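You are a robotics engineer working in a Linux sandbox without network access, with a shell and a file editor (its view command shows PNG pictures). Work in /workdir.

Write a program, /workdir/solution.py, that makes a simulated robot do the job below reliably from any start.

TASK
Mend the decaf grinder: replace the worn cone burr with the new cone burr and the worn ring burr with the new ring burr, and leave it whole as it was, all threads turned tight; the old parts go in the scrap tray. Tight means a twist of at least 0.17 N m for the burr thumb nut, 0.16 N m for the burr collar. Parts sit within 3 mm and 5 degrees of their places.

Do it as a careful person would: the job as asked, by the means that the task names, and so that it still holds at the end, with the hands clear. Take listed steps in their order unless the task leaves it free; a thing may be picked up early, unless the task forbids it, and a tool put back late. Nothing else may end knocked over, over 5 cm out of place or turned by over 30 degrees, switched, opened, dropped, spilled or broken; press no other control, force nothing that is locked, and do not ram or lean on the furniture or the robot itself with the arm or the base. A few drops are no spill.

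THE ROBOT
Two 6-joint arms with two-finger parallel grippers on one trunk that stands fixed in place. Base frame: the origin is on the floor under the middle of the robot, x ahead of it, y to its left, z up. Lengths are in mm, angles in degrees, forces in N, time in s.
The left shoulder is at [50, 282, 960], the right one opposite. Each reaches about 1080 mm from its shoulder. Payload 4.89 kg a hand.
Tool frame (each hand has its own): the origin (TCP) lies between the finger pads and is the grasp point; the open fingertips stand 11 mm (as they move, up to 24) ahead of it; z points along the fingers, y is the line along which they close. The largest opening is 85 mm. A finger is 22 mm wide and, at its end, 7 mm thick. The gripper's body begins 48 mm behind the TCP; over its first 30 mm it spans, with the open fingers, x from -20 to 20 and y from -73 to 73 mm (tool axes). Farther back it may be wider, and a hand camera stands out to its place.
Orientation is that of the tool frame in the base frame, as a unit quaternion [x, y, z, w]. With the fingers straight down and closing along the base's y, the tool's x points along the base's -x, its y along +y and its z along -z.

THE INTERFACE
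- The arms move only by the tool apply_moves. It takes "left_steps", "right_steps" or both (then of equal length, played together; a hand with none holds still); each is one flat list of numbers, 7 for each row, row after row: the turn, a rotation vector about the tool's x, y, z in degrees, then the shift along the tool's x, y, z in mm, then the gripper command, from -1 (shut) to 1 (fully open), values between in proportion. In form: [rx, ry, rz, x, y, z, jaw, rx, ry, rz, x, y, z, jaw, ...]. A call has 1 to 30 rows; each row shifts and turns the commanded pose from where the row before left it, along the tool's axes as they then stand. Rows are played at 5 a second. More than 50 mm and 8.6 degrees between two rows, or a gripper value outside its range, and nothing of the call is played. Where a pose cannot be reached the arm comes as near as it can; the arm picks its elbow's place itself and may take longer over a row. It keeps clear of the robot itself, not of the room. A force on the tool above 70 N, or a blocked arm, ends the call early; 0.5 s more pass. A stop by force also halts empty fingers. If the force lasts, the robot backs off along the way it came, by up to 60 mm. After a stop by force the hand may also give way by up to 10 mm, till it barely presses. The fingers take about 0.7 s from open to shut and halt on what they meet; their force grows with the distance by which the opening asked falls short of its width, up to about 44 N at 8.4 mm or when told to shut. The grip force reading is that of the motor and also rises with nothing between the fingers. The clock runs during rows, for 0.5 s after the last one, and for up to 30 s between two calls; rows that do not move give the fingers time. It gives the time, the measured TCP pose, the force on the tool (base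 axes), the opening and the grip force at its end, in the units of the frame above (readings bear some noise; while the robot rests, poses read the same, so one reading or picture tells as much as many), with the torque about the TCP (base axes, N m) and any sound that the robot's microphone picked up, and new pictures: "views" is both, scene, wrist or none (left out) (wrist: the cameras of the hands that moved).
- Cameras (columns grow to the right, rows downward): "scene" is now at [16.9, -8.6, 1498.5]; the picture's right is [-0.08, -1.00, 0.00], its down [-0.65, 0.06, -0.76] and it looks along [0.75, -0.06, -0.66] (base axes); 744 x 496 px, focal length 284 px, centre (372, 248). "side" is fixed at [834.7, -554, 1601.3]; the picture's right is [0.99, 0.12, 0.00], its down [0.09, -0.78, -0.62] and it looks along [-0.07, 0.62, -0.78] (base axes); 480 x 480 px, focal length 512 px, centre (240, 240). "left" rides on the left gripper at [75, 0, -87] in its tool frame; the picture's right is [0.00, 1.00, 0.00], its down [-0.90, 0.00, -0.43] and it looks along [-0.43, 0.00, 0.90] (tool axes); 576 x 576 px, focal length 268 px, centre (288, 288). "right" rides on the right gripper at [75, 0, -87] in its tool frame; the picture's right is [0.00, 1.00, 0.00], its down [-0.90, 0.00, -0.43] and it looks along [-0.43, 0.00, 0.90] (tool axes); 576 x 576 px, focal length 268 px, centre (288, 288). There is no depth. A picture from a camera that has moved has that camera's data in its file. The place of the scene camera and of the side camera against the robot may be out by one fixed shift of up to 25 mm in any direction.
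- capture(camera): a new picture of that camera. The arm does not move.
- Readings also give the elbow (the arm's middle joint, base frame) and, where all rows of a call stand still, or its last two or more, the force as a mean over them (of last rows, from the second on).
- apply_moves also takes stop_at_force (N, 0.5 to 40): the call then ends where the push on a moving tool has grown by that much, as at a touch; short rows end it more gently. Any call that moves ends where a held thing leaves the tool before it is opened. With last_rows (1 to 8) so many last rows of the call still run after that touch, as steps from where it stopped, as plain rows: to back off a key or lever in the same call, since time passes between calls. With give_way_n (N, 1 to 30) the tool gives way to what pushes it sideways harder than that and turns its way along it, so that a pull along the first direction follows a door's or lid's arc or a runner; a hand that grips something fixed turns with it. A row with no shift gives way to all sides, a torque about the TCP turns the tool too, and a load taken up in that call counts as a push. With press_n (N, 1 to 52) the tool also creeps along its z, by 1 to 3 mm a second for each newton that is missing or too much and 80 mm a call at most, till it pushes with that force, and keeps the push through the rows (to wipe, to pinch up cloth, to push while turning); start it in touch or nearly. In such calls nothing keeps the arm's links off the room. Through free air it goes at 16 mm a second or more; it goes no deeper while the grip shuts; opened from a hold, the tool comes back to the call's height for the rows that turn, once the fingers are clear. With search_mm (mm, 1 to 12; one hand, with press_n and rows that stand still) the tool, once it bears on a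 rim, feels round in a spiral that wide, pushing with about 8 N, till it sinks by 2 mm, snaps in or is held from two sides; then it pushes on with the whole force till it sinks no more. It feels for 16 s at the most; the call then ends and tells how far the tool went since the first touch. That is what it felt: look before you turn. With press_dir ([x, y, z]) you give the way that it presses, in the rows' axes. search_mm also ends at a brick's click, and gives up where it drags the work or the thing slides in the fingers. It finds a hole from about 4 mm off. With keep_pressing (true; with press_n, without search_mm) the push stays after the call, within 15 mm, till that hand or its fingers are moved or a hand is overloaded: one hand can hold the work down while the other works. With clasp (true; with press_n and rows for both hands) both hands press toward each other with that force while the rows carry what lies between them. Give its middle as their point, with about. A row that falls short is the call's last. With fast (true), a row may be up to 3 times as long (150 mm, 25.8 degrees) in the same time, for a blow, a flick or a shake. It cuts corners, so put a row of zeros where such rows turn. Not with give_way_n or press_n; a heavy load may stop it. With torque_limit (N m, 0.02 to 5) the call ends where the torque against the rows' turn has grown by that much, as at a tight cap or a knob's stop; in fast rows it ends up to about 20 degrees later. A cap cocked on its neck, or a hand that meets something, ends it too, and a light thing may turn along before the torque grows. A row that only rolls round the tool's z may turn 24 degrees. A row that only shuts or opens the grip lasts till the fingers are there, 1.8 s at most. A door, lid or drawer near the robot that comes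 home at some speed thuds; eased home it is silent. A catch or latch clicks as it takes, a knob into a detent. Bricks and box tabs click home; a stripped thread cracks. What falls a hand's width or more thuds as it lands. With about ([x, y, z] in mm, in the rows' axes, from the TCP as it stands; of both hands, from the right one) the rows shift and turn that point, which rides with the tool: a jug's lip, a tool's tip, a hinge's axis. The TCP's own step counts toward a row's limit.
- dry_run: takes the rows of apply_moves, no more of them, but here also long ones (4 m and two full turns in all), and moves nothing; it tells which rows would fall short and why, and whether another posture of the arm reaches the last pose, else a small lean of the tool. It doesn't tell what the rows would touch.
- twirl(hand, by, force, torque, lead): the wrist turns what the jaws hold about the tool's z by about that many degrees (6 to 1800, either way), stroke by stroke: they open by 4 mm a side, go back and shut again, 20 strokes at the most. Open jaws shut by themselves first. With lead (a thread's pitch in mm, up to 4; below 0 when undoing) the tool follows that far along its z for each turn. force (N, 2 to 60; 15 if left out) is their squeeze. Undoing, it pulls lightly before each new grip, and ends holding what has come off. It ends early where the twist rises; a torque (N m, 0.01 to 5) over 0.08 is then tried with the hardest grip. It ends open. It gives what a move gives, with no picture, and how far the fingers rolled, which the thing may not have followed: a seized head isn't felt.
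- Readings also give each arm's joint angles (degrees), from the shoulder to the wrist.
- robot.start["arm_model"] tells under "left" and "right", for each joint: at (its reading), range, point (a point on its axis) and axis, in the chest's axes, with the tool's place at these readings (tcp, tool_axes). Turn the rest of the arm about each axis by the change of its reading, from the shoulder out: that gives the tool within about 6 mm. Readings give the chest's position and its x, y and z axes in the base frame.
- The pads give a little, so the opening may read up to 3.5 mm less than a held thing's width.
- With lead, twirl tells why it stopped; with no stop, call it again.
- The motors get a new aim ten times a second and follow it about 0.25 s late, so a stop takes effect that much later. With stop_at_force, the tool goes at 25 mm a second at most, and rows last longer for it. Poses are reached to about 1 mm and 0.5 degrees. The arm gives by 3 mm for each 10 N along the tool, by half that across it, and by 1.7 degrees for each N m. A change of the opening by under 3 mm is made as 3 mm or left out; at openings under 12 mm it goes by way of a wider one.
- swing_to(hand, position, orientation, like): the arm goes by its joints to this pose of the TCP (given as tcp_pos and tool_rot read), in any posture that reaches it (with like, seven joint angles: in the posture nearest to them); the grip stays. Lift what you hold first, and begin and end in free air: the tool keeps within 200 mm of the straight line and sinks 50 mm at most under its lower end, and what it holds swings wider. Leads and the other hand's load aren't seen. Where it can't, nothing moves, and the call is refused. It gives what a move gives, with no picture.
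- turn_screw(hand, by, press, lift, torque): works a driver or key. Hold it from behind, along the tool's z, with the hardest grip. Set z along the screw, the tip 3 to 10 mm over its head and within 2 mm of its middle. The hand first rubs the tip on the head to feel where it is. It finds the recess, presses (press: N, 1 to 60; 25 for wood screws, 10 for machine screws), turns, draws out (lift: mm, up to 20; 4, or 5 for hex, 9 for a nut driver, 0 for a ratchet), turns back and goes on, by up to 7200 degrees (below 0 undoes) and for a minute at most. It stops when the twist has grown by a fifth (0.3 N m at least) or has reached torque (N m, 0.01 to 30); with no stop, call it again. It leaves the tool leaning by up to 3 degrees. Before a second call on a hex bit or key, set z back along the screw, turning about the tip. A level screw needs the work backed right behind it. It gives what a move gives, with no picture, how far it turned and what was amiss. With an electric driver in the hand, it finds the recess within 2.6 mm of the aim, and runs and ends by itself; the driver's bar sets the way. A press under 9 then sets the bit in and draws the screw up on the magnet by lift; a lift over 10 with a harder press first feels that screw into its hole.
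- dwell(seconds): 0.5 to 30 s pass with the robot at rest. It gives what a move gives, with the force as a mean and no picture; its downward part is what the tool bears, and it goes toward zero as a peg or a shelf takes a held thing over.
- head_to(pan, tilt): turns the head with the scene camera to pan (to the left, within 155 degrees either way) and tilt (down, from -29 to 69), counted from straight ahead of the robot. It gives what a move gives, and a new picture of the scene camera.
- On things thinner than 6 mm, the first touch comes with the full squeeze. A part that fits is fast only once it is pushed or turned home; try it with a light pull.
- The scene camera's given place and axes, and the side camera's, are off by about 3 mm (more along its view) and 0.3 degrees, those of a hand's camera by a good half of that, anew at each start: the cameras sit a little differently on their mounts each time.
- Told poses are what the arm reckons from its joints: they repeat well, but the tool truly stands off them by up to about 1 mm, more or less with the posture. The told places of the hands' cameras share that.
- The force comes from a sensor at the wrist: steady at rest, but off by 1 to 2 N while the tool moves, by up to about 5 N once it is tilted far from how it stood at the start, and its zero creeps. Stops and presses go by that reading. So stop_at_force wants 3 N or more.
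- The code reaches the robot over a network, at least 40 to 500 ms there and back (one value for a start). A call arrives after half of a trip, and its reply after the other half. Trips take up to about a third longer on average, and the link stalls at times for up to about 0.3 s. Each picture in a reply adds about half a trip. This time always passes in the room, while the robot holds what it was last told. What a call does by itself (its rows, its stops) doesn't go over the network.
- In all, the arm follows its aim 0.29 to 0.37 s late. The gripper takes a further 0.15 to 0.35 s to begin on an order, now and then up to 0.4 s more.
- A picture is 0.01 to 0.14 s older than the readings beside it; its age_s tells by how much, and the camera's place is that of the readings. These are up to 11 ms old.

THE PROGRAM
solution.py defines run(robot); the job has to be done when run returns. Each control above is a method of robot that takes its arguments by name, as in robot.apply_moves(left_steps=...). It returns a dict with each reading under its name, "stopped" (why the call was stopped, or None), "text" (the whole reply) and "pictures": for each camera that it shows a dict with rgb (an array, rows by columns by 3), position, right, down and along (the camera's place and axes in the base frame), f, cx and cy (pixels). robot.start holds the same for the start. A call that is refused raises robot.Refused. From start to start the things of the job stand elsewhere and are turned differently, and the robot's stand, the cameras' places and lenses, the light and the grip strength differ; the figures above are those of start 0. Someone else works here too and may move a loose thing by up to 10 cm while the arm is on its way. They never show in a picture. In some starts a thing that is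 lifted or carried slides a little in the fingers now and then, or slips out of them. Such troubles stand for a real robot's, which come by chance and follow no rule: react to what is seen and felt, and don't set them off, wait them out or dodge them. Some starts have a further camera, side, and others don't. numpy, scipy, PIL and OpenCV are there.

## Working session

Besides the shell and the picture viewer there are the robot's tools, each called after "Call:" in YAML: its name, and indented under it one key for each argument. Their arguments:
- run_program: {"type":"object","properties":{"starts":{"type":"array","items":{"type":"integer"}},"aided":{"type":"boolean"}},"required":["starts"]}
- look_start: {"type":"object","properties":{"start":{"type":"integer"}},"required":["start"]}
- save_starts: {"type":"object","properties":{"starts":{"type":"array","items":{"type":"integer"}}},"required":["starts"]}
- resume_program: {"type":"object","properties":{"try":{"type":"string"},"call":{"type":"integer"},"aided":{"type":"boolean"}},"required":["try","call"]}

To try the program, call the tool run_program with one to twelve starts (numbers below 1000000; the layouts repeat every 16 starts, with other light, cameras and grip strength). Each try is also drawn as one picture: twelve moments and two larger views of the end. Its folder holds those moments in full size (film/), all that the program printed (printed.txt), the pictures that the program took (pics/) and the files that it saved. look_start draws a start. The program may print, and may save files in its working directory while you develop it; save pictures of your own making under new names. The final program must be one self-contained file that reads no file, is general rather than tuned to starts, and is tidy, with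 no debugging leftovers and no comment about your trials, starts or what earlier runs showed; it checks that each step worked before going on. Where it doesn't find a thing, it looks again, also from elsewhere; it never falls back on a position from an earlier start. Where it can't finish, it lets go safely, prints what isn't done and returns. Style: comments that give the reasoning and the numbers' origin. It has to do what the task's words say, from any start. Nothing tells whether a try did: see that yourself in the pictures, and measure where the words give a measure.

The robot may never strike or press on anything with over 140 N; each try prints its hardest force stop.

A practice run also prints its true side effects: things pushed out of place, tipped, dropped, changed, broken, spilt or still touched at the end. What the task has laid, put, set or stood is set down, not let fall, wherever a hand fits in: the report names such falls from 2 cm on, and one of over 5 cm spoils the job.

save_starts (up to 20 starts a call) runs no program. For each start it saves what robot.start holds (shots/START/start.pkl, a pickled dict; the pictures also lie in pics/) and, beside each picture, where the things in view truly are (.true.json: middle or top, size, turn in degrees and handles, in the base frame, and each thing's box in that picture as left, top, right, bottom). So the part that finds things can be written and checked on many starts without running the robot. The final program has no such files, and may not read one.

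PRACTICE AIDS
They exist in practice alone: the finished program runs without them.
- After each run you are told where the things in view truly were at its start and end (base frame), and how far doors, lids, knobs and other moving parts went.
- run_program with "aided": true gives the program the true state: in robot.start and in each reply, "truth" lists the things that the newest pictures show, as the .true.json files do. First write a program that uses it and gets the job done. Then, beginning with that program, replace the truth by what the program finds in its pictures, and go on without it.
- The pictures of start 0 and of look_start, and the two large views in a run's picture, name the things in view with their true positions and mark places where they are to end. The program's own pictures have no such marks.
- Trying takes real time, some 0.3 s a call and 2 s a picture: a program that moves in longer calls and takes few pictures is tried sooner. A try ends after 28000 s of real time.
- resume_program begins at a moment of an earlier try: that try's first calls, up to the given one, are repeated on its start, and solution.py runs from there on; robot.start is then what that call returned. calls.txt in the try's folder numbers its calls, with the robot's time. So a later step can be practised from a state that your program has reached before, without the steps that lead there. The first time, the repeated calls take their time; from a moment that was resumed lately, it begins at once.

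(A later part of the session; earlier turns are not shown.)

```bash
cd /workdir; cat src/40_bench.py
```

```text
# ---------------------------------------------------------------- the bench

STEEPEST = 66.0     # degrees from upright: tilted further, the hand's body would meet the table


class Part:
    """One of the six loose parts, and what is known of where it is."""

    def __init__(self, name, shape, seat, girth, tip_heights, pitch=0.0, lead_in=0.0):
        self.name, self.shape, self.seat = name, shape, seat
        self.girth = girth                       # its width where the fingers take it
        self.tip_heights = tip_heights           # how far above its foot their tips may be
        self.pitch, self.lead_in = pitch, lead_in    # not yet screwed on, it rests lead_in high
        self.radius = TAB_OUT if shape is RING else shape.radius
        # The tilts at which it can rest: upright, on its side (the cone on both rims), upside down.
        self.stances = (0.0, 102.7 if shape is CONE else 90.0, 180.0)
        self.foot, self.R = None, np.eye(3)
        self.fitted = self.tumbled = False       # tumbled: it may lie any way up
        self.hold = None                         # its foot and axes in the tool's, while held
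        self.span = None                         # its width in a rough grip, while that is used
        self.misses = []                         # places where it seemed to be, but wasn't got

    middle = property(lambda self: self.foot + self.R[:, 2] * self.shape.height / 2)
    tilt = property(lambda self: angle_between(self.R[:, 2], UP))
    waist = property(lambda self: self.span or self.girth)
    widest = property(lambda self: self.waist if self.span or self.tilt < 50 else 2 * self.radius)
    opening = property(lambda self: self.widest + (8 if self.span else 15))

    def hold_for(self, spin, lean, tip_height):
        """The hold with the tool turned thus against the part. From below, the tips' height
        counts from its top; from the side, they reach 5 mm past its axis."""
        tool, tip = down(spin, lean), tip_height * UP
        if abs(lean) >= 180 - STEEPEST:
            tip = self.shape.height * UP - tip
        elif abs(lean) > STEEPEST:
            tip = tip + 11 * UP + 5 * tool[:, 2]
        return (tip_ahead(self.waist) * tool[:, 2] - tip) @ tool, tool.T

    def skin(self, foot, R, margin=0.0):
        heights = np.linspace(-margin, self.shape.height + margin, 4)
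        rings = [circle(r, z, 16)[0] for z in heights for r in (self.radius + margin, self.radius / 2, 0.0)]
        return foot + np.concatenate(rings) @ R.T

    def backing(self, hold):
        """How far the tool has to draw back for the fingertips to be well clear of it."""
        return tip_ahead(self.waist) - self.skin(*hold)[:, 2].min() + 6


def tool_pose(hold, foot, R):
    tool = R @ hold[1].T
    return foot - tool @ hold[0], tool


def outside(*past):
    """The distance to a solid from the distances past its faces; below 0 inside."""
    return np.sqrt(sum(np.maximum(d, 0) ** 2 for d in past)) + np.minimum(functools.reduce(np.maximum, past), 0)


def own_axes(points, origin, R):
    return np.moveaxis((points - origin) @ R, -1, 0)


def box_distance(points, foot, yaw, size, height):
    x, y, z = np.abs(own_axes(points, foot + height / 2 * UP, turn(UP, yaw)))
    return outside(x - size[0] / 2, y - size[1] / 2, z - height / 2)


def drum_distance(points, foot, R, radius, height):
    x, y, z = own_axes(points, foot, R)
    return outside(np.sqrt(x * x + y * y) - radius, np.abs(z - height / 2) - height / 2)


def cheapest(options, further):
    """Of (cost, choice) pairs: the least sum with further(choice), which is slow to
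    work out and gives a cost of 0 or more and a result. Returns sum and result."""
    best = (np.inf, None)
    for cost, choice in sorted(options, key=lambda o: o[0]):
        if cost >= best[0] - 0.5:
            break
        more, result = further(choice)
        if cost + more < best[0]:
            best = (cost + more, result)
    return best


class Bench:
    """Where everything stands, and how a hand can get at it."""

    def __init__(self, parts):
        self.parts, self.strays = parts, []      # strays: places where something unknown lies
        self.grinder = self.board = self.tray = None
        self.grinder_yaw = self.board_yaw = self.tray_yaw = 0.0

    level = property(lambda self: self.grinder[2])

    def inset(self, points, middle, yaw, size):
        """How far inside a level rectangle the points are."""
        x, y, _ = np.abs(own_axes(points, middle, turn(UP, yaw)))
        return -outside(x - size[0] / 2, y - size[1] / 2)

    def on_board(self, points):
        return self.inset(points, self.board, self.board_yaw, BOARD)

    def in_tray(self, points):
        return self.inset(points, self.tray, self.tray_yaw, TRAY)

    def on_body(self, points):
        return self.inset(points, self.grinder, self.grinder_yaw, BODY)

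    def off_axis(self, point):
        return np.hypot(*(point - self.grinder)[:2])

    def on_axis(self, part):
        return part.foot is not None and self.off_axis(part.middle) < 3 and part.tilt < 10

    def ground(self, points):
        """The points, dropped on to whatever is under them."""
        z = np.select([self.on_body(points) > 0, self.in_tray(points) > 0, self.on_board(points) > 0],
                      [BODY_TOP, TRAY_FLOOR, 0.0], -BOARD_THICK)
        return points + (self.level + z - points[..., 2])[..., None] * UP

    def past_grinder(self, views, height):
        """The views, blind where the grinder's body and head hide what rests at this height."""
        if height > self.level + BODY_TOP / 2:
            return views
        body = block(*np.outer(BODY / 2 - 3, (-1, 1)), (45, BODY_TOP - 3)) @ turn(UP, self.grinder_yaw).T
        head = np.concatenate([circle(FLANGE, BODY_TOP)[0], circle(RING.radius, NUT_TOP)[0]])
        return [view.behind([self.grinder + body, self.grinder + head]) for view in views]

    def vacant(self, part, middles):
        """Whether a part could have its middle at these points: not in the grinder's body, in
        another loose part, or in its own like. Parts of different kinds nest on the grinder."""
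        least = min(part.radius, part.shape.height / 2) - 7          # the body's corners are rounded
        free = box_distance(middles, self.grinder, self.grinder_yaw, BODY, BODY_TOP) > least
        for other in self.parts:
            if other is not part and other.foot is not None and (other.shape is part.shape or not other.fitted):
                free = free & (np.linalg.norm(middles - other.middle, axis=-1) > part.shape.height / 2)
        return free

    def standing(self, points, skip):
        """The distances to the things that stand about."""
        chute, switch = (self.grinder + turn(UP, self.grinder_yaw) @ at for at in ([0, -68, 0], [35, -64, 0]))
        d = [box_distance(points, self.grinder, self.grinder_yaw, BODY + 4, BODY_TOP - 10),
             box_distance(points, switch, self.grinder_yaw, (22, 12), 45),
             box_distance(points, chute, self.grinder_yaw, (28, 22), 47)]
        d += [drum_distance(points, p.foot, p.R, p.radius, p.shape.height) for p in self.parts
              if p is not skip and p.foot is not None and p.hold is None and not p.fitted]
        if self.tray is not None:
            wall = np.abs(self.in_tray(points) - 3) - 3
            d.append(outside(wall, points[..., 2] - self.level - TRAY_RIM))
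        if self.board is not None:
            # The leaflet, 290 high, stands 15 behind the board and leans back by 1 in 4.
            x, _, z = own_axes(points, self.board, turn(UP, self.board_yaw))
            d.append(outside(BOARD[0] / 2 + 15 + z / 4 - x, z - 290))
        return np.min(d, axis=0)

    def room(self, points, skip=None):
        """The least distance to what a part may rest on, which is known to a millimetre,
        and the least distance to what stands about."""
        level = np.eye(3)
        d = [points[:, 2] - self.level + BOARD_THICK,
             box_distance(points, self.grinder, self.grinder_yaw, BODY, BODY_TOP)]
        d += [drum_distance(points, self.grinder, level, r, top)
              for r, top in ((FLANGE, BURR_SEAT), (HOLDER, HOLDER_TOP), (SHAFT, SHAFT_TOP))]
        d += [drum_distance(points, p.foot, p.R, p.radius, p.shape.height)
              for p in self.parts if p is not skip and p.fitted]
        if self.board is not None:
            d += [box_distance(points, self.board - BOARD_THICK * UP, self.board_yaw, BOARD + 10, BOARD_THICK),
                  box_distance(points, self.tray, self.tray_yaw, TRAY, TRAY_FLOOR)]
        return np.min(d), self.standing(points, skip).min()

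    def clearance(self, arm, p, R):
        """The room round an arm at this pose, with what it carries."""
        points = arm.body(p, R, arm.width)
        if arm.load:
            points = np.concatenate([points, p + arm.load.skin(*arm.load.hold) @ R.T])
        return min(self.room(points))

    def route(self, arm, goal):
        """Poses that lead to goal: up, across and down, as low as leaves 12 mm all round."""
        ends = [(arm.pos, arm.rot), goal]
        own = np.concatenate([hand_points(round(arm.width))] + ([arm.load.skin(*arm.load.hold)] if arm.load else []))
        tight = [self.clearance(arm, *end) for end in ends]

        def via(p, R, height):
            p = p + max(0.0, self.level + height - (p + own @ R.T)[:, 2].min()) * UP
            while arm.spare_reach(p, R) < 0.5:
                p = p - 3 * heading(arm.bearing(p))
            return p, R

        def lack(path):
            poses = [q for a, b in zip(ends[:1] + path, path) for q in arm.between(a, b, 10, 12)]
            worst = 0.0
            for p, R in poses:
                wanted = min(12, *(t + 0.15 * np.linalg.norm(p - end[0]) - 0.5 for t, end in zip(tight, ends)))
                got = self.clearance(arm, p, R)
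                if got < min(2, min(tight) - 0.5) or arm.spare_reach(p, R) < -8:
                    return np.inf, None
                worst = max(worst, wanted - got)
            return 30 * worst, path

        # 50 mm is above any loose part, also one that someone has moved unseen.
        cost, path = cheapest([(h, [via(*end, h) for end in ends] + [goal]) for h in (50, 75, 100, 135, 170, 220)], lack)
        if path is None:
            raise Setback("no clear way for the %s hand" % arm.name)
        return path

    def vantage(self, arm, target, distance, yaw, aside=0.0):
        """A clear pose from which the camera sees target, as near and as upright as may be.
        The target is that far ahead of the TCP, and aside toward the camera."""
        ahead, options = arm.bearing(target), []
        for more in (0, 15, 30, 50, 75, 105, 140, 200):
            for lean in range(0, 50, 3):
                R = turn(heading(ahead - 90), lean) @ down(ahead + yaw)
                p = target - R @ [aside, 0, distance + more]
                if arm.spare_reach(p, R) > 5:
                    options.append((more + 2 * lean, (p, R)))
        pose = cheapest(options, lambda pose: (0 if self.clearance(arm, *pose) > 12 else np.inf, pose))[1]
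        if pose is None:
            raise Setback("the %s hand can't get a view" % arm.name)
        return pose

    def lift(self, part, foot, R):
        """How far straight up a part has to go from this pose to be free."""
        middle = foot + R[:, 2] * part.shape.height / 2
        top = NUT_TOP + 2 if self.off_axis(middle) < FLANGE else TRAY_RIM + 10 if self.in_tray(middle) > 0 else 15
        return max(self.level + top - middle[2] + resting(part.shape, R[:, 2]), 8.0)

    def stretch(self, arm, part, hold, foot, R):
        """What it costs in reach, tilt and roll to hold a part at this pose."""
        p, tool = tool_pose(hold, foot, R)
        tilt = angle_between(tool[:, 2], -UP)
        if tilt > STEEPEST:
            return np.inf
        reach = min(arm.spare_reach(q, tool) for q in (p, p + self.lift(part, foot, R) * UP, p - 25 * tool[:, 2]))
        roll = abs(arm.roll(p, tool))
        if reach < 0.5 or roll > 155:
            return np.inf
        return max(0, 12 - reach) + roll / 30 + tilt / 4 + max(0, tilt - 45)

    def crowding(self, arm, part, hold, foot, R):
        """What it costs in lack of room for the fingers, shut or open and drawing back."""
        p, tool = tool_pose(hold, foot, R)
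        points = arm.body(p, tool, part.waist)
        lowest = points[points[:, 2].argmin()]
        if lowest[2] < self.ground(lowest)[2]:
            return np.inf
        way = np.linspace(p, p - part.backing(hold) * tool[:, 2], 3)
        under, beside = self.room(np.concatenate([points] + [arm.body(q, tool, part.opening) for q in way]), part)
        return np.inf if min(under, beside) < 1.4 else 2 * max(0, 10 - beside)

    def spots(self, part, goal, arms):
        """Places for a part, each with its cost: its seat, in the tray, or free board in
        reach of these arms."""
        if goal == "seat":
            return [(0.0, self.grinder + (part.seat + part.lead_in) * UP)]
        if goal == "tray":
            own = grid(TRAY / 2 - part.radius - 10, 4).reshape(-1, 3)
            places = self.tray + TRAY_FLOOR * UP + own @ turn(UP, self.tray_yaw).T
            # The ring goes a little to one end, which leaves the other for the cone.
            costs = np.linalg.norm(own - [0, 14 if part.shape is RING else -30, 0], axis=1) / 5
            wanted = 14
        else:
            places = self.board + grid(BOARD / 2 - part.radius - 10, 8).reshape(-1, 3) @ turn(UP, self.board_yaw).T
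            places = places[self.in_tray(places) < 0]
            reach = np.array([[arm.spare_reach(p + 75 * UP, FLIP) for arm in arms] for p in places])
            costs = ((np.maximum(30 - reach, 0) / 4 + 2 * np.maximum(5 - reach, 0)).sum(1)
                     + np.linalg.norm(places - self.grinder, axis=1) / 40
                     + np.maximum(part.radius + 35 - self.on_board(places), 0) / 3)
            wanted = 55
        free = np.min([self.standing(places + 10 * UP, part)]
                      + [np.linalg.norm(places - s, axis=1) - 25 for s in self.strays], axis=0) - part.radius
        costs = np.where(free > 4, costs + np.maximum(wanted - free, 0), np.inf)
        chosen = []
        for i in np.argsort(costs)[:np.isfinite(costs).sum()]:
            if len(chosen) < 12 and all(np.linalg.norm(places[i] - p) > wanted / 2 for _, p in chosen):
                chosen.append((costs[i], places[i]))
        chosen = [(cost - chosen[0][0], p) for cost, p in chosen]
        if goal != "tray" and self.in_tray(part.middle) < 0:
            chosen += [(cost + 100, p) for cost, p in self.spots(part, "tray", arms)[:3]]     # as a last resort
        return chosen

    def placing(self, arm, part, hold, spots, stance):
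        """The cost, and the part's foot and axes, of the best way to set it down at a spot."""
        # It is tipped to the side that leaves the tool steepest; if in line with it, about the closing line.
        across = np.cross(UP, hold[1][2]) + 1e-3 * hold[1][1]
        tipped = min((turn(across, s * stance) for s in (1, -1)), key=lambda R: R[2] @ hold[1][2])
        options = []
        for cost, spot in spots:
            keyed = part.shape is RING and self.off_axis(spot) < 1
            for spin in self.grinder_yaw + np.arange(0, 360, 180 if keyed else 15):
                R = turn(UP, spin) @ tipped
                pose = (lay(part.shape, spot, R), R)
                ahead = self.righting(arm, part, *pose) if stance == part.stances[1] and self.in_tray(spot) < 0 else 0
                options.append((cost + ahead + self.stretch(arm, part, hold, *pose), pose))
        return cheapest(options, lambda pose: (self.crowding(arm, part, hold, *pose), pose))

    def righting(self, arm, part, foot, R):
        """A cost for laying a part on its side where the hand can't then come at it from its
        top end, at 45 degrees, to stand it up. That is easiest with its top toward the robot."""
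        toward = unit(R[:, 2] + UP)
        wrist = foot + np.array([60, 100, 140])[:, None] * toward
        tool = tilt_to(toward) @ FLIP
        return (max(0, 20 - arm.spare_reach(foot, tool)) + max(0, 60 - self.standing(wrist, part).min()) / 2
                + 15 * (1 + R[:, 2] @ heading(arm.bearing(foot))))

    def taking(self, arms, part, spots, stance, most_lean):
        """The cost of the best way to take a part to one of the spots; its arm, hold and last pose."""
        # A ring is taken across its plain wall; its tabs stay within 40 degrees of the tool's x.
        tabbed = part.shape is RING and part.tilt < 50
        spins = [s for s in range(0, 360, 10) if not tabbed or abs(wrap(s, 180)) <= 40]
        leans = [a for a in range(-180, 180, 5) if abs(abs(a) - stance) <= most_lean]
        heights = part.tip_heights
        if part.pitch and part.fitted:
            leans, heights = [0] * (0 in leans), heights[:1]
        options, placings = [], {}
        for arm, spin, lean in itertools.product(arms, spins, leans):
            hold = part.hold_for(spin, lean, heights[0])
            cost = abs(abs(lean) - stance) / 2 + self.stretch(arm, part, hold, part.foot, part.R)
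            options += [(cost + h - heights[0], (arm, spin, lean, h)) for h in heights]

        def further(choice):
            arm, spin, lean, height = choice
            hold = part.hold_for(spin, lean, height)
            key = (arm, spin % 180 if tabbed and len(spots) == 1 else 0, lean, height)
            cost = self.crowding(arm, part, hold, part.foot, part.R)
            if cost == np.inf:
                return cost, None
            if key not in placings:
                placings[key] = self.placing(arm, part, hold, spots, stance)
            return cost + placings[key][0], (arm, hold, placings[key][1])

        return cheapest(options, further)

    def nipping(self, arms, part):
        """A rough grip for a part in a corner: the fingertips close level on what sticks out,
        whichever way it lies. Returns the arm, the hold and the part's width there, or None."""
        rims = np.concatenate([circle(r, z - part.shape.height / 2)[0] for r, z in part.shape.profile]) @ part.R.T
        options = []
        for arm, yaw, lean, aside in itertools.product(arms, range(0, 360, 10), (0, 15, 30, 45), (0, 4, 8)):
            tool = down(yaw, lean)
            across = rims @ tool[:, 1]
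            span = np.ptp(across) + 2 * (part.radius - part.shape.radius)
            p = (part.middle + down(yaw) @ [aside, (across.max() + across.min()) / 2, 0]
                 + (3 - tip_ahead(min(span, 85))) * tool[:, 2])
            hold = ((part.foot - p) @ tool, tool.T @ part.R)
            # Its least width is the surest grip: at any other it swivels as the fingers close.
            options.append((2 * aside + span + self.stretch(arm, part, hold, part.foot, part.R), (arm, hold, span)))

        def further(choice):
            arm, hold, part.span = choice
            cost = self.crowding(arm, part, hold, part.foot, part.R)
            part.span = None
            return cost, choice

        return cheapest([option for option in options if option[1][2] < 77], further)[1]
```

```bash
cd /workdir; cat src/50_look.py
```

```text
# ---------------------------------------------------------------- looking round

# How well an outline agrees with the edges: a part in plain view gives 0.7 to 0.9. One that is
# half hidden gives less, as does, among the many poses of a fallen part, a fit by chance.
PLAIN, FAIR = 0.66, 0.53


class Scout:
    """Moves the hands about and keeps the picture of the bench up to date."""

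    def __init__(self, robot, parts):
        self.link = Link(robot)
        self.arms = [Arm(self.link, name) for name in ("left", "right")]
        self.bench, self.worker = Bench(parts), None

    def move(self, arm, p, R, mm=25.0, **options):
        """A straight move; says whether it was stopped. A part that slips out is a setback."""
        stopped = arm.follow([(p, R)], mm, **options)
        self.check_grip(arm)
        return stopped

    def check_grip(self, arm):
        part = arm.load
        if part and arm.width < part.waist - 5:
            part.foot, part.R = self.bench.ground(arm.pos + arm.rot @ part.hold[0]), np.eye(3)
            part.hold, part.tumbled, part.span, arm.load = None, True, None, None
            raise Setback("the %s slipped out of the fingers" % part.name)

    def travel(self, arm, p, R):
        for other in self.arms:
            if other is not arm:
                self.park(other)
        self.go(arm, p, R)

    def go(self, arm, p, R):
        arm.parked = False
        for via, Q in self.bench.route(arm, (p, R)):
            if np.linalg.norm(via - arm.pos) > 1.5 or np.abs(Q - arm.rot).max() > 0.03:
                stopped = self.move(arm, via, Q, 25 if arm.load else 40)
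                if stopped:
                    raise Setback("the %s hand was stopped: %s" % (arm.name, stopped))

    def park(self, arm):
        if not arm.parked:
            self.go(arm, arm.rest, FLIP)
            arm.parked = True

    def look(self, arm, target, distance, yaw=0.0, aside=0.0):
        if arm.opening < 80:
            arm.jaws(85)
        self.travel(arm, *self.bench.vantage(arm, target, distance, yaw, aside))
        return arm.picture()

    def arm_for(self, place):
        """The working hand if it gets there with a lean of some 15 degrees, else the nearer."""
        return max(self.arms, key=lambda arm: min(arm.spare_reach(place + 50 * UP, FLIP) + 60, 0)
                   + (arm is self.worker))

    def set_grinder(self, foot):
        """Notes the grinder's place; what sits on it goes along."""
        bench = self.bench
        for part in bench.parts:
            if bench.on_axis(part):
                part.foot = foot + (part.foot[2] - bench.level) * UP
            elif part.fitted:
                part.foot = foot + part.seat * UP
            if part.fitted:
                part.R = turn(UP, bench.grinder_yaw)
        bench.grinder = foot

    def overview(self):
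        """Views of the whole table, from well above anything on it, and the grinder in them."""
        for arm in self.arms:
            arm.jaws(85)
            arm.follow([(arm.rest, FLIP)], 40)
        for x, y, lean in ((790, 150, 10), (700, 100, 20), (760, 260, 5)):
            views = []
            for arm in self.arms:
                arm.follow([(np.array([x, arm.side * y, 1060.0]), down(0, lean))], 40)
                views.append(arm.picture())
                arm.follow([(arm.rest, FLIP)], 40)
                arm.parked = True
            foot, score = find_grinder(views)
            if score > 0.45:
                self.set_grinder(foot)
                return views
        raise Trouble("the grinder was not found")

    def measure_grinder(self):
        """Finds the grinder's axis and height, and the error of both cameras with it."""
        bench = self.bench
        arm = self.worker = max(self.arms, key=lambda arm: arm.spare_reach(bench.grinder + 160 * UP, FLIP))
        foot, score = find_grinder([self.look(arm, bench.grinder + NUT_TOP * UP, 90, yaw, 25) for yaw in (-60, 60)])
        if score < 0.5:
            raise Setback("that was not the grinder")
        self.set_grinder(foot)
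        # A camera's height is the one error that rolling the wrist doesn't show, so the nut is touched.
        arm.jaws(0)
        top, R = foot + (NUT_TOP + tip_ahead(0)) * UP, down(arm.bearing(foot))
        self.travel(arm, top + 16 * UP, R)
        touched = self.move(arm, top - 12 * UP, R, 1.5, stop_at_force=4)
        self.set_grinder(foot + (arm.pos - top)[2] * UP)
        self.move(arm, arm.pos + 16 * UP, R)
        if not touched:
            raise Setback("the nut was not felt")
        for arm in sorted(self.arms, key=lambda arm: arm is self.worker):
            views = [self.look(arm, bench.grinder + NUT_TOP * UP, 28, yaw, aside)
                     for yaw, aside in ((90, 75), (90, -25), (0, 0), (-90, -25), (-90, 75))]
            arm.camera.reset()
            foot, met = calibrate(nut_outline, bench.grinder + NUT_SEAT * UP, views)
            self.set_grinder(foot - NUT_SEAT * UP)
        if met < 0.45:
            raise Setback("the nut's outline does not fit")
        return views

    def measure_yaw(self, near, others=()):
        """The turn of the grinder's body, which is also that of the slots for the ring's tabs."""
        bench = self.bench
        _, yaw, _ = best_turn(body_outline, bench.grinder, np.arange(0, 360, 2), [*near, *others], 0, 1.5)
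        _, R, _ = fit(body_outline, bench.grinder, turn(UP, yaw), near, (1, 1, 1, 0, 0, 3), (5, 4, 3, 3))
        bench.grinder_yaw = float(np.degrees(np.arctan2(R[1, 0], R[0, 0])))
        self.set_grinder(bench.grinder)

    def measure_board(self, views):
        bench = self.bench
        tray, tray_yaw, score = find_tray(views, bench.level)
        if score < 0.5:
            raise Setback("the scrap tray was not found")
        board, board_yaw, _ = find_board(views, bench.grinder, tray)
        bench.tray, bench.tray_yaw, bench.board, bench.board_yaw = tray, tray_yaw, board, board_yaw

    def sweep(self, back=0.0, yaw=0.0):
        """Views along the board, near enough to tell the parts."""
        places = self.bench.board + np.array([[back, y, 0] for y in (220, 80, -60, -200)]) @ turn(UP, self.bench.board_yaw).T
        nearest = [max(self.arms, key=lambda arm: arm.spare_reach(p, FLIP)) for p in places]
        return [self.look(arm, p, 200, yaw, 25) for arm, p in zip(nearest, places)]

    def survey(self):
        """Finds the grinder, the tray and the board; returns views of the board."""
        for _ in range(3):
            try:
                high = self.overview()
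                near = self.measure_grinder()
                self.measure_board(high)
                low = self.sweep()
                self.measure_board(high + low)
                self.measure_yaw(near, low)
                return high + low
            except Setback as why:
                print("looking again:", why)
        raise Trouble("the bench could not be made out")

    def flange_outline(self, eye):
        """The bright flange's rim, as far as the parts on the grinder leave it to be seen."""
        points, tangents = circle(FLANGE, BURR_SEAT, 72)
        rays = points[:, None] + np.linspace(0.01, 0.4, 40)[:, None] * (eye - points)[:, None]
        seen = np.ones(len(points), bool)
        for part in filter(self.bench.on_axis, self.bench.parts):
            seen &= ~part.shape.inside(rays - (part.foot[2] - self.bench.level) * UP, 1.0).any(1)
        return points[seen], tangents[seen]

    def check_grinder(self, closely=False):
        """Makes sure that the grinder stands where it stood, or finds it anew."""
        bench, arm, level = self.bench, self.worker, np.eye(3)
        view = self.look(arm, bench.grinder + BURR_SEAT * UP, 85, 0, 30)
        foot, score = best_shift(self.flange_outline, bench.grinder, level, [view], 5, 0.25)
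        if score > 0.5 and bench.off_axis(foot) < 0.9 and not closely:
            return
        if score <= 0.5 or bench.off_axis(foot) > 4:
            views = [self.look(arm, bench.grinder + BURR_SEAT * UP, 170, yaw, 50) for yaw in (-50, 50)]
            foot, score = best_shift(self.flange_outline, bench.grinder, level, views, 120, 1.0)
            if score < 0.4:
                raise Setback("the grinder is not to be seen")
            self.set_grinder(foot)
        views = [view] + [self.look(arm, foot + BURR_SEAT * UP, 85, yaw, 50) for yaw in (-90, 90)]
        self.set_grinder(fit(self.flange_outline, foot, level, views, (3, 3, 0, 0, 0, 0))[0])
        self.measure_yaw(views)

    def check_tray(self):
        """Makes sure that the tray stands where it stood, or finds it anew with what is in it."""
        bench = self.bench
        views = bench.past_grinder([self.look(self.arm_for(bench.tray), bench.tray, 130, 0, 30)], bench.level)
        tray, yaw, score = best_turn(tray_outline, bench.tray, bench.tray_yaw + np.arange(-3, 4), views, 6, 0.75)
        if score < 0.6:
            tray, yaw, score = find_tray(self.sweep(), bench.level)
            if score < 0.5:
                raise Setback("the scrap tray is not to be seen")
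            for part in bench.parts:
                if part.foot is not None and bench.in_tray(part.middle) > 0:
                    part.foot = tray + turn(UP, yaw - bench.tray_yaw) @ (part.foot - bench.tray)
        bench.tray, bench.tray_yaw = tray, yaw

    def is_bare(self, part, spot):
        """Whether no other part has been moved on to this spot; notes it if one has."""
        bench, spot = self.bench, self.bench.ground(spot)
        views = bench.past_grinder([self.look(self.arm_for(spot), spot, 130, 0, 30)], bench.level)
        for other in bench.parts:
            if other is not part and not other.fitted:
                for score, foot, _ in guess_poses(other.shape, [UP], views, spot, part.radius + other.radius + 15, 0.8,
                                                  lambda middles: bench.standing(middles, None) > 0):
                    if score > 0.62:
                        bench.strays.append(foot)
                        return False
        return True

    def ways_to_lie(self, part, near, wide):
        """Sets of axes that a part may have within wide of here, each with the point that it
        would rest on; likeliest first. It can be tipped only where it has something to lean on."""
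        bench = self.bench
        about = near + np.concatenate([[0 * UP], circle(wide, 0.0, 12)[0]])
        supports = [near + (z - near[2]) * UP for z in dict.fromkeys(bench.ground(about)[:, 2])]
        for support in supports:
            yield all_round(part.stances if part.tumbled else [0], 20), support
        if len(supports) > 1 or part.tumbled:
            tilts = range(16, 180 if part.tumbled else 40, 16)
            for support in supports if part.tumbled else [min(supports, key=lambda s: s[2])]:
                yield all_round(tilts, 36), support
        if part.tumbled and bench.off_axis(near) < FLANGE + 10:
            for height in np.arange(BURR_SEAT, SHAFT_TOP + 1, 4):
                yield all_round([0, 10, 170, *range(20, 181, 20)], 18), near + (bench.level + height - near[2]) * UP

    def look_round(self, place, distance, aside=0.0):
        """Three views of a place; from its open side if it is in the lee of the grinder's body."""
        bench, arm, middle = self.bench, self.arm_for(place), 0.0
        if -45 < bench.on_body(place) < 0:
            x, y, _ = bench.grinder - place
            middle = np.clip(wrap(np.degrees(np.arctan2(y, x)) - arm.bearing(place)), -85, 85)
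        return [self.look(arm, place, distance, middle + yaw, aside) for yaw in (-70, 0, 70)]

    def inspect(self, part, near):
        """Looks for a part close to this place. Returns how well its outline fits at best, that
        pose, and the views. A place where it was missed before counts for less."""
        bench, shape, vacant = self.bench, part.shape, functools.partial(self.bench.vacant, part)
        seen = self.look_round(near + max(bench.ground(near)[2] + shape.height / 2 - near[2], 0) * UP, 60)
        best = (0.0, None, None, seen)
        for axes, support in self.ways_to_lie(part, near, part.radius + 15):
            views = bench.past_grinder(seen, support[2])
            for _, foot, R in guess_poses(shape, axes, views, support, 22, 0.8 if len(axes) == 1 else 1.0, vacant)[:4]:
                square = abs(R[2, 2]) > 0.999 and support[2] < bench.level + BURR_SEAT
                loose = (3, 3, 0.25, 0, 0, 0) if square else (3, 3, 3, 8, 8, 8)
                foot, R, met = fit(shape.outline, foot, R, views, loose, (5, 4, 3, 2, 1.5))
                middle = foot + R[:, 2] * shape.height / 2
                score = (met + best_shift(shape.outline, foot, R, views, 0, 1)[1]) / 2 + 0.03 * square
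                # Upside down, the nut shows all the edges that it does upright, and its neck too.
                score += 0.06 * (shape is NUT and R[2, 2] < -0.9)
                score -= 0.1 * sum(np.linalg.norm(middle - miss) < 12 for miss in part.misses)
                if vacant(middle):
                    best = max(best, (score, foot, R, views), key=lambda b: b[0])
            if best[0] > PLAIN:
                break
        return best

    def candidates(self, part, views, last):
        """The places in these views that might be the part, likeliest first. Those are tried
        that show edges, and those round its last place and round the grinder, which may hide it."""
        bench, vacant = self.bench, functools.partial(self.bench.vacant, part)
        past = bench.past_grinder(views, bench.level)
        places = bench.ground(bench.board + grid(BOARD / 2 + 100, 2.0) @ turn(UP, bench.board_yaw).T) + 13 * UP
        busy = busy_places(past, places, 2.0)
        busy[(bench.standing(places, part) < 8) | (bench.on_body(places) > -8)] = 0
        peaks = (busy == ndimage.maximum_filter(busy, 13)) & (busy > 0.2)
        tiles = [(place, 20) for place in places[peaks][np.argsort(-busy[peaks])[:12]]]
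        tiles += [(at + shift, 32) for at in (bench.grinder, last) if at is not None for shift in grid(60, 60).reshape(-1, 3)]
        ranked = []
        for place, half in tiles:
            for axes, support in self.ways_to_lie(part, place, half + 12):
                if len(axes) > 50:
                    break
                shown = past if support[2] < bench.level + 20 else views
                for score, foot, R in guess_poses(part.shape, axes, shown, support, half, 1.5, vacant)[:2]:
                    middle = foot + R[:, 2] * part.shape.height / 2
                    if abs(bench.ground(middle)[2] - support[2]) <= BOARD_THICK + 1:
                        ranked.append((score, middle))
        ranked += [(0.45 + b / 4, place) for b, place in zip(busy[peaks], places[peaks])]
        if part.tumbled:
            ranked.append((0.6, bench.grinder + HOLDER_TOP * UP))
        chosen = []
        for _, place in sorted(ranked, key=lambda r: -r[0]):
            if all(np.linalg.norm((place - other)[:2]) > 18 for other in chosen):
                chosen.append(place)
        return chosen[:4]

    def leads(self, part, views):
        """Lists of places where a part may be, ever further afield, each with the fit that
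        is to be believed if none of them shows it plainly."""
        last = None if part.foot is None else part.middle
        if last is not None:
            yield [last], PLAIN
        if part.tumbled:
            yield self.candidates(part, self.look_round(self.bench.ground(last), 150, 25), last), FAIR
        yield self.candidates(part, views or self.sweep(), last), FAIR
        part.tumbled = True
        for back, yaw in ((70, 60), (-70, -60)):
            yield self.candidates(part, self.sweep(back, yaw), last), FAIR - 0.04

    def search(self, part, views=None):
        """Finds a part, where it was last or anywhere on the table, and notes its pose."""
        best = (0.0,)
        for places, enough in self.leads(part, views):
            for place in places:
                try:
                    best = max(best, self.inspect(part, place), key=lambda b: b[0])
                except Setback as why:
                    print("passing over a place:", why)
                if best[0] > (PLAIN if part.tumbled else FAIR):
                    enough = 0.0
                    break
            if best[0] > enough:
                _, foot, R, views = best
                part.foot, part.R = foot, find_tabs(foot, R, views)[0] if part.shape is RING else R
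                part.tumbled = part.tumbled and part.tilt > 1
                self.bench.strays = [s for s in self.bench.strays if np.linalg.norm(s - foot) > 45]
                return
        raise Trouble("the %s was not found where a hand can take it" % part.name)

    def gauge(self, part, view):
        """How far above its seat a part stands on the grinder's axis, and how well it shows."""
        seat, level = self.bench.grinder + part.seat * UP, np.eye(3)
        shifts = np.arange(-2, 16, 0.25)[:, None, None] * UP + np.arange(-1, 1.1, 0.5)[:, None] * view.tool[:, 1]
        score = scan(part.shape.outline, seat, level, [view], shifts)
        foot, _, _ = fit(part.shape.outline, seat + shifts.reshape(-1, 3)[score.argmax()], level, [view],
                         (0.2, 0.2, 3, 0, 0, 0), (2, 1.5, 1.5))
        return (foot - seat)[2], score.max()

    def has_crept(self, arm, part):
        """Sees whether the part has sagged or pivoted between the pads, and if so brings its
        hold up to date. One picture tells a sag to about 2 mm and a pivot to about 4 degrees."""
        view, (foot, R) = arm.picture().from_tool(), part.hold
        ways, sag = np.arange(-2, 14, 0.5), unit(-arm.rot[2] * [1, 0, 1])
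        shifts = ways[:, None, None] * sag + np.arange(-1, 1.1, 0.5)[:, None] * [0, 1, 0]
        best, pads = (-1.0, foot, R), (tip_ahead(part.waist) - 5) * UP
        for pivot in range(-30, 31, 3):
            Q = turn([0, 1, 0], pivot)
            at = pads + Q @ (foot - pads)
            score = scan(part.shape.outline, at, Q @ R, [view], shifts).max(1) - 0.1 * (pivot != 0)
            best = max(best, (score.max(), at + max(ways[score.argmax()], 0) * sag, Q @ R), key=lambda b: b[0])
        crept = best[0] > 0.4 and (np.linalg.norm(best[1] - foot) > 2.4 or angle_between(best[2][:, 2], R[:, 2]) > 4)
        if crept:
            part.hold = best[1:]
        return crept
```

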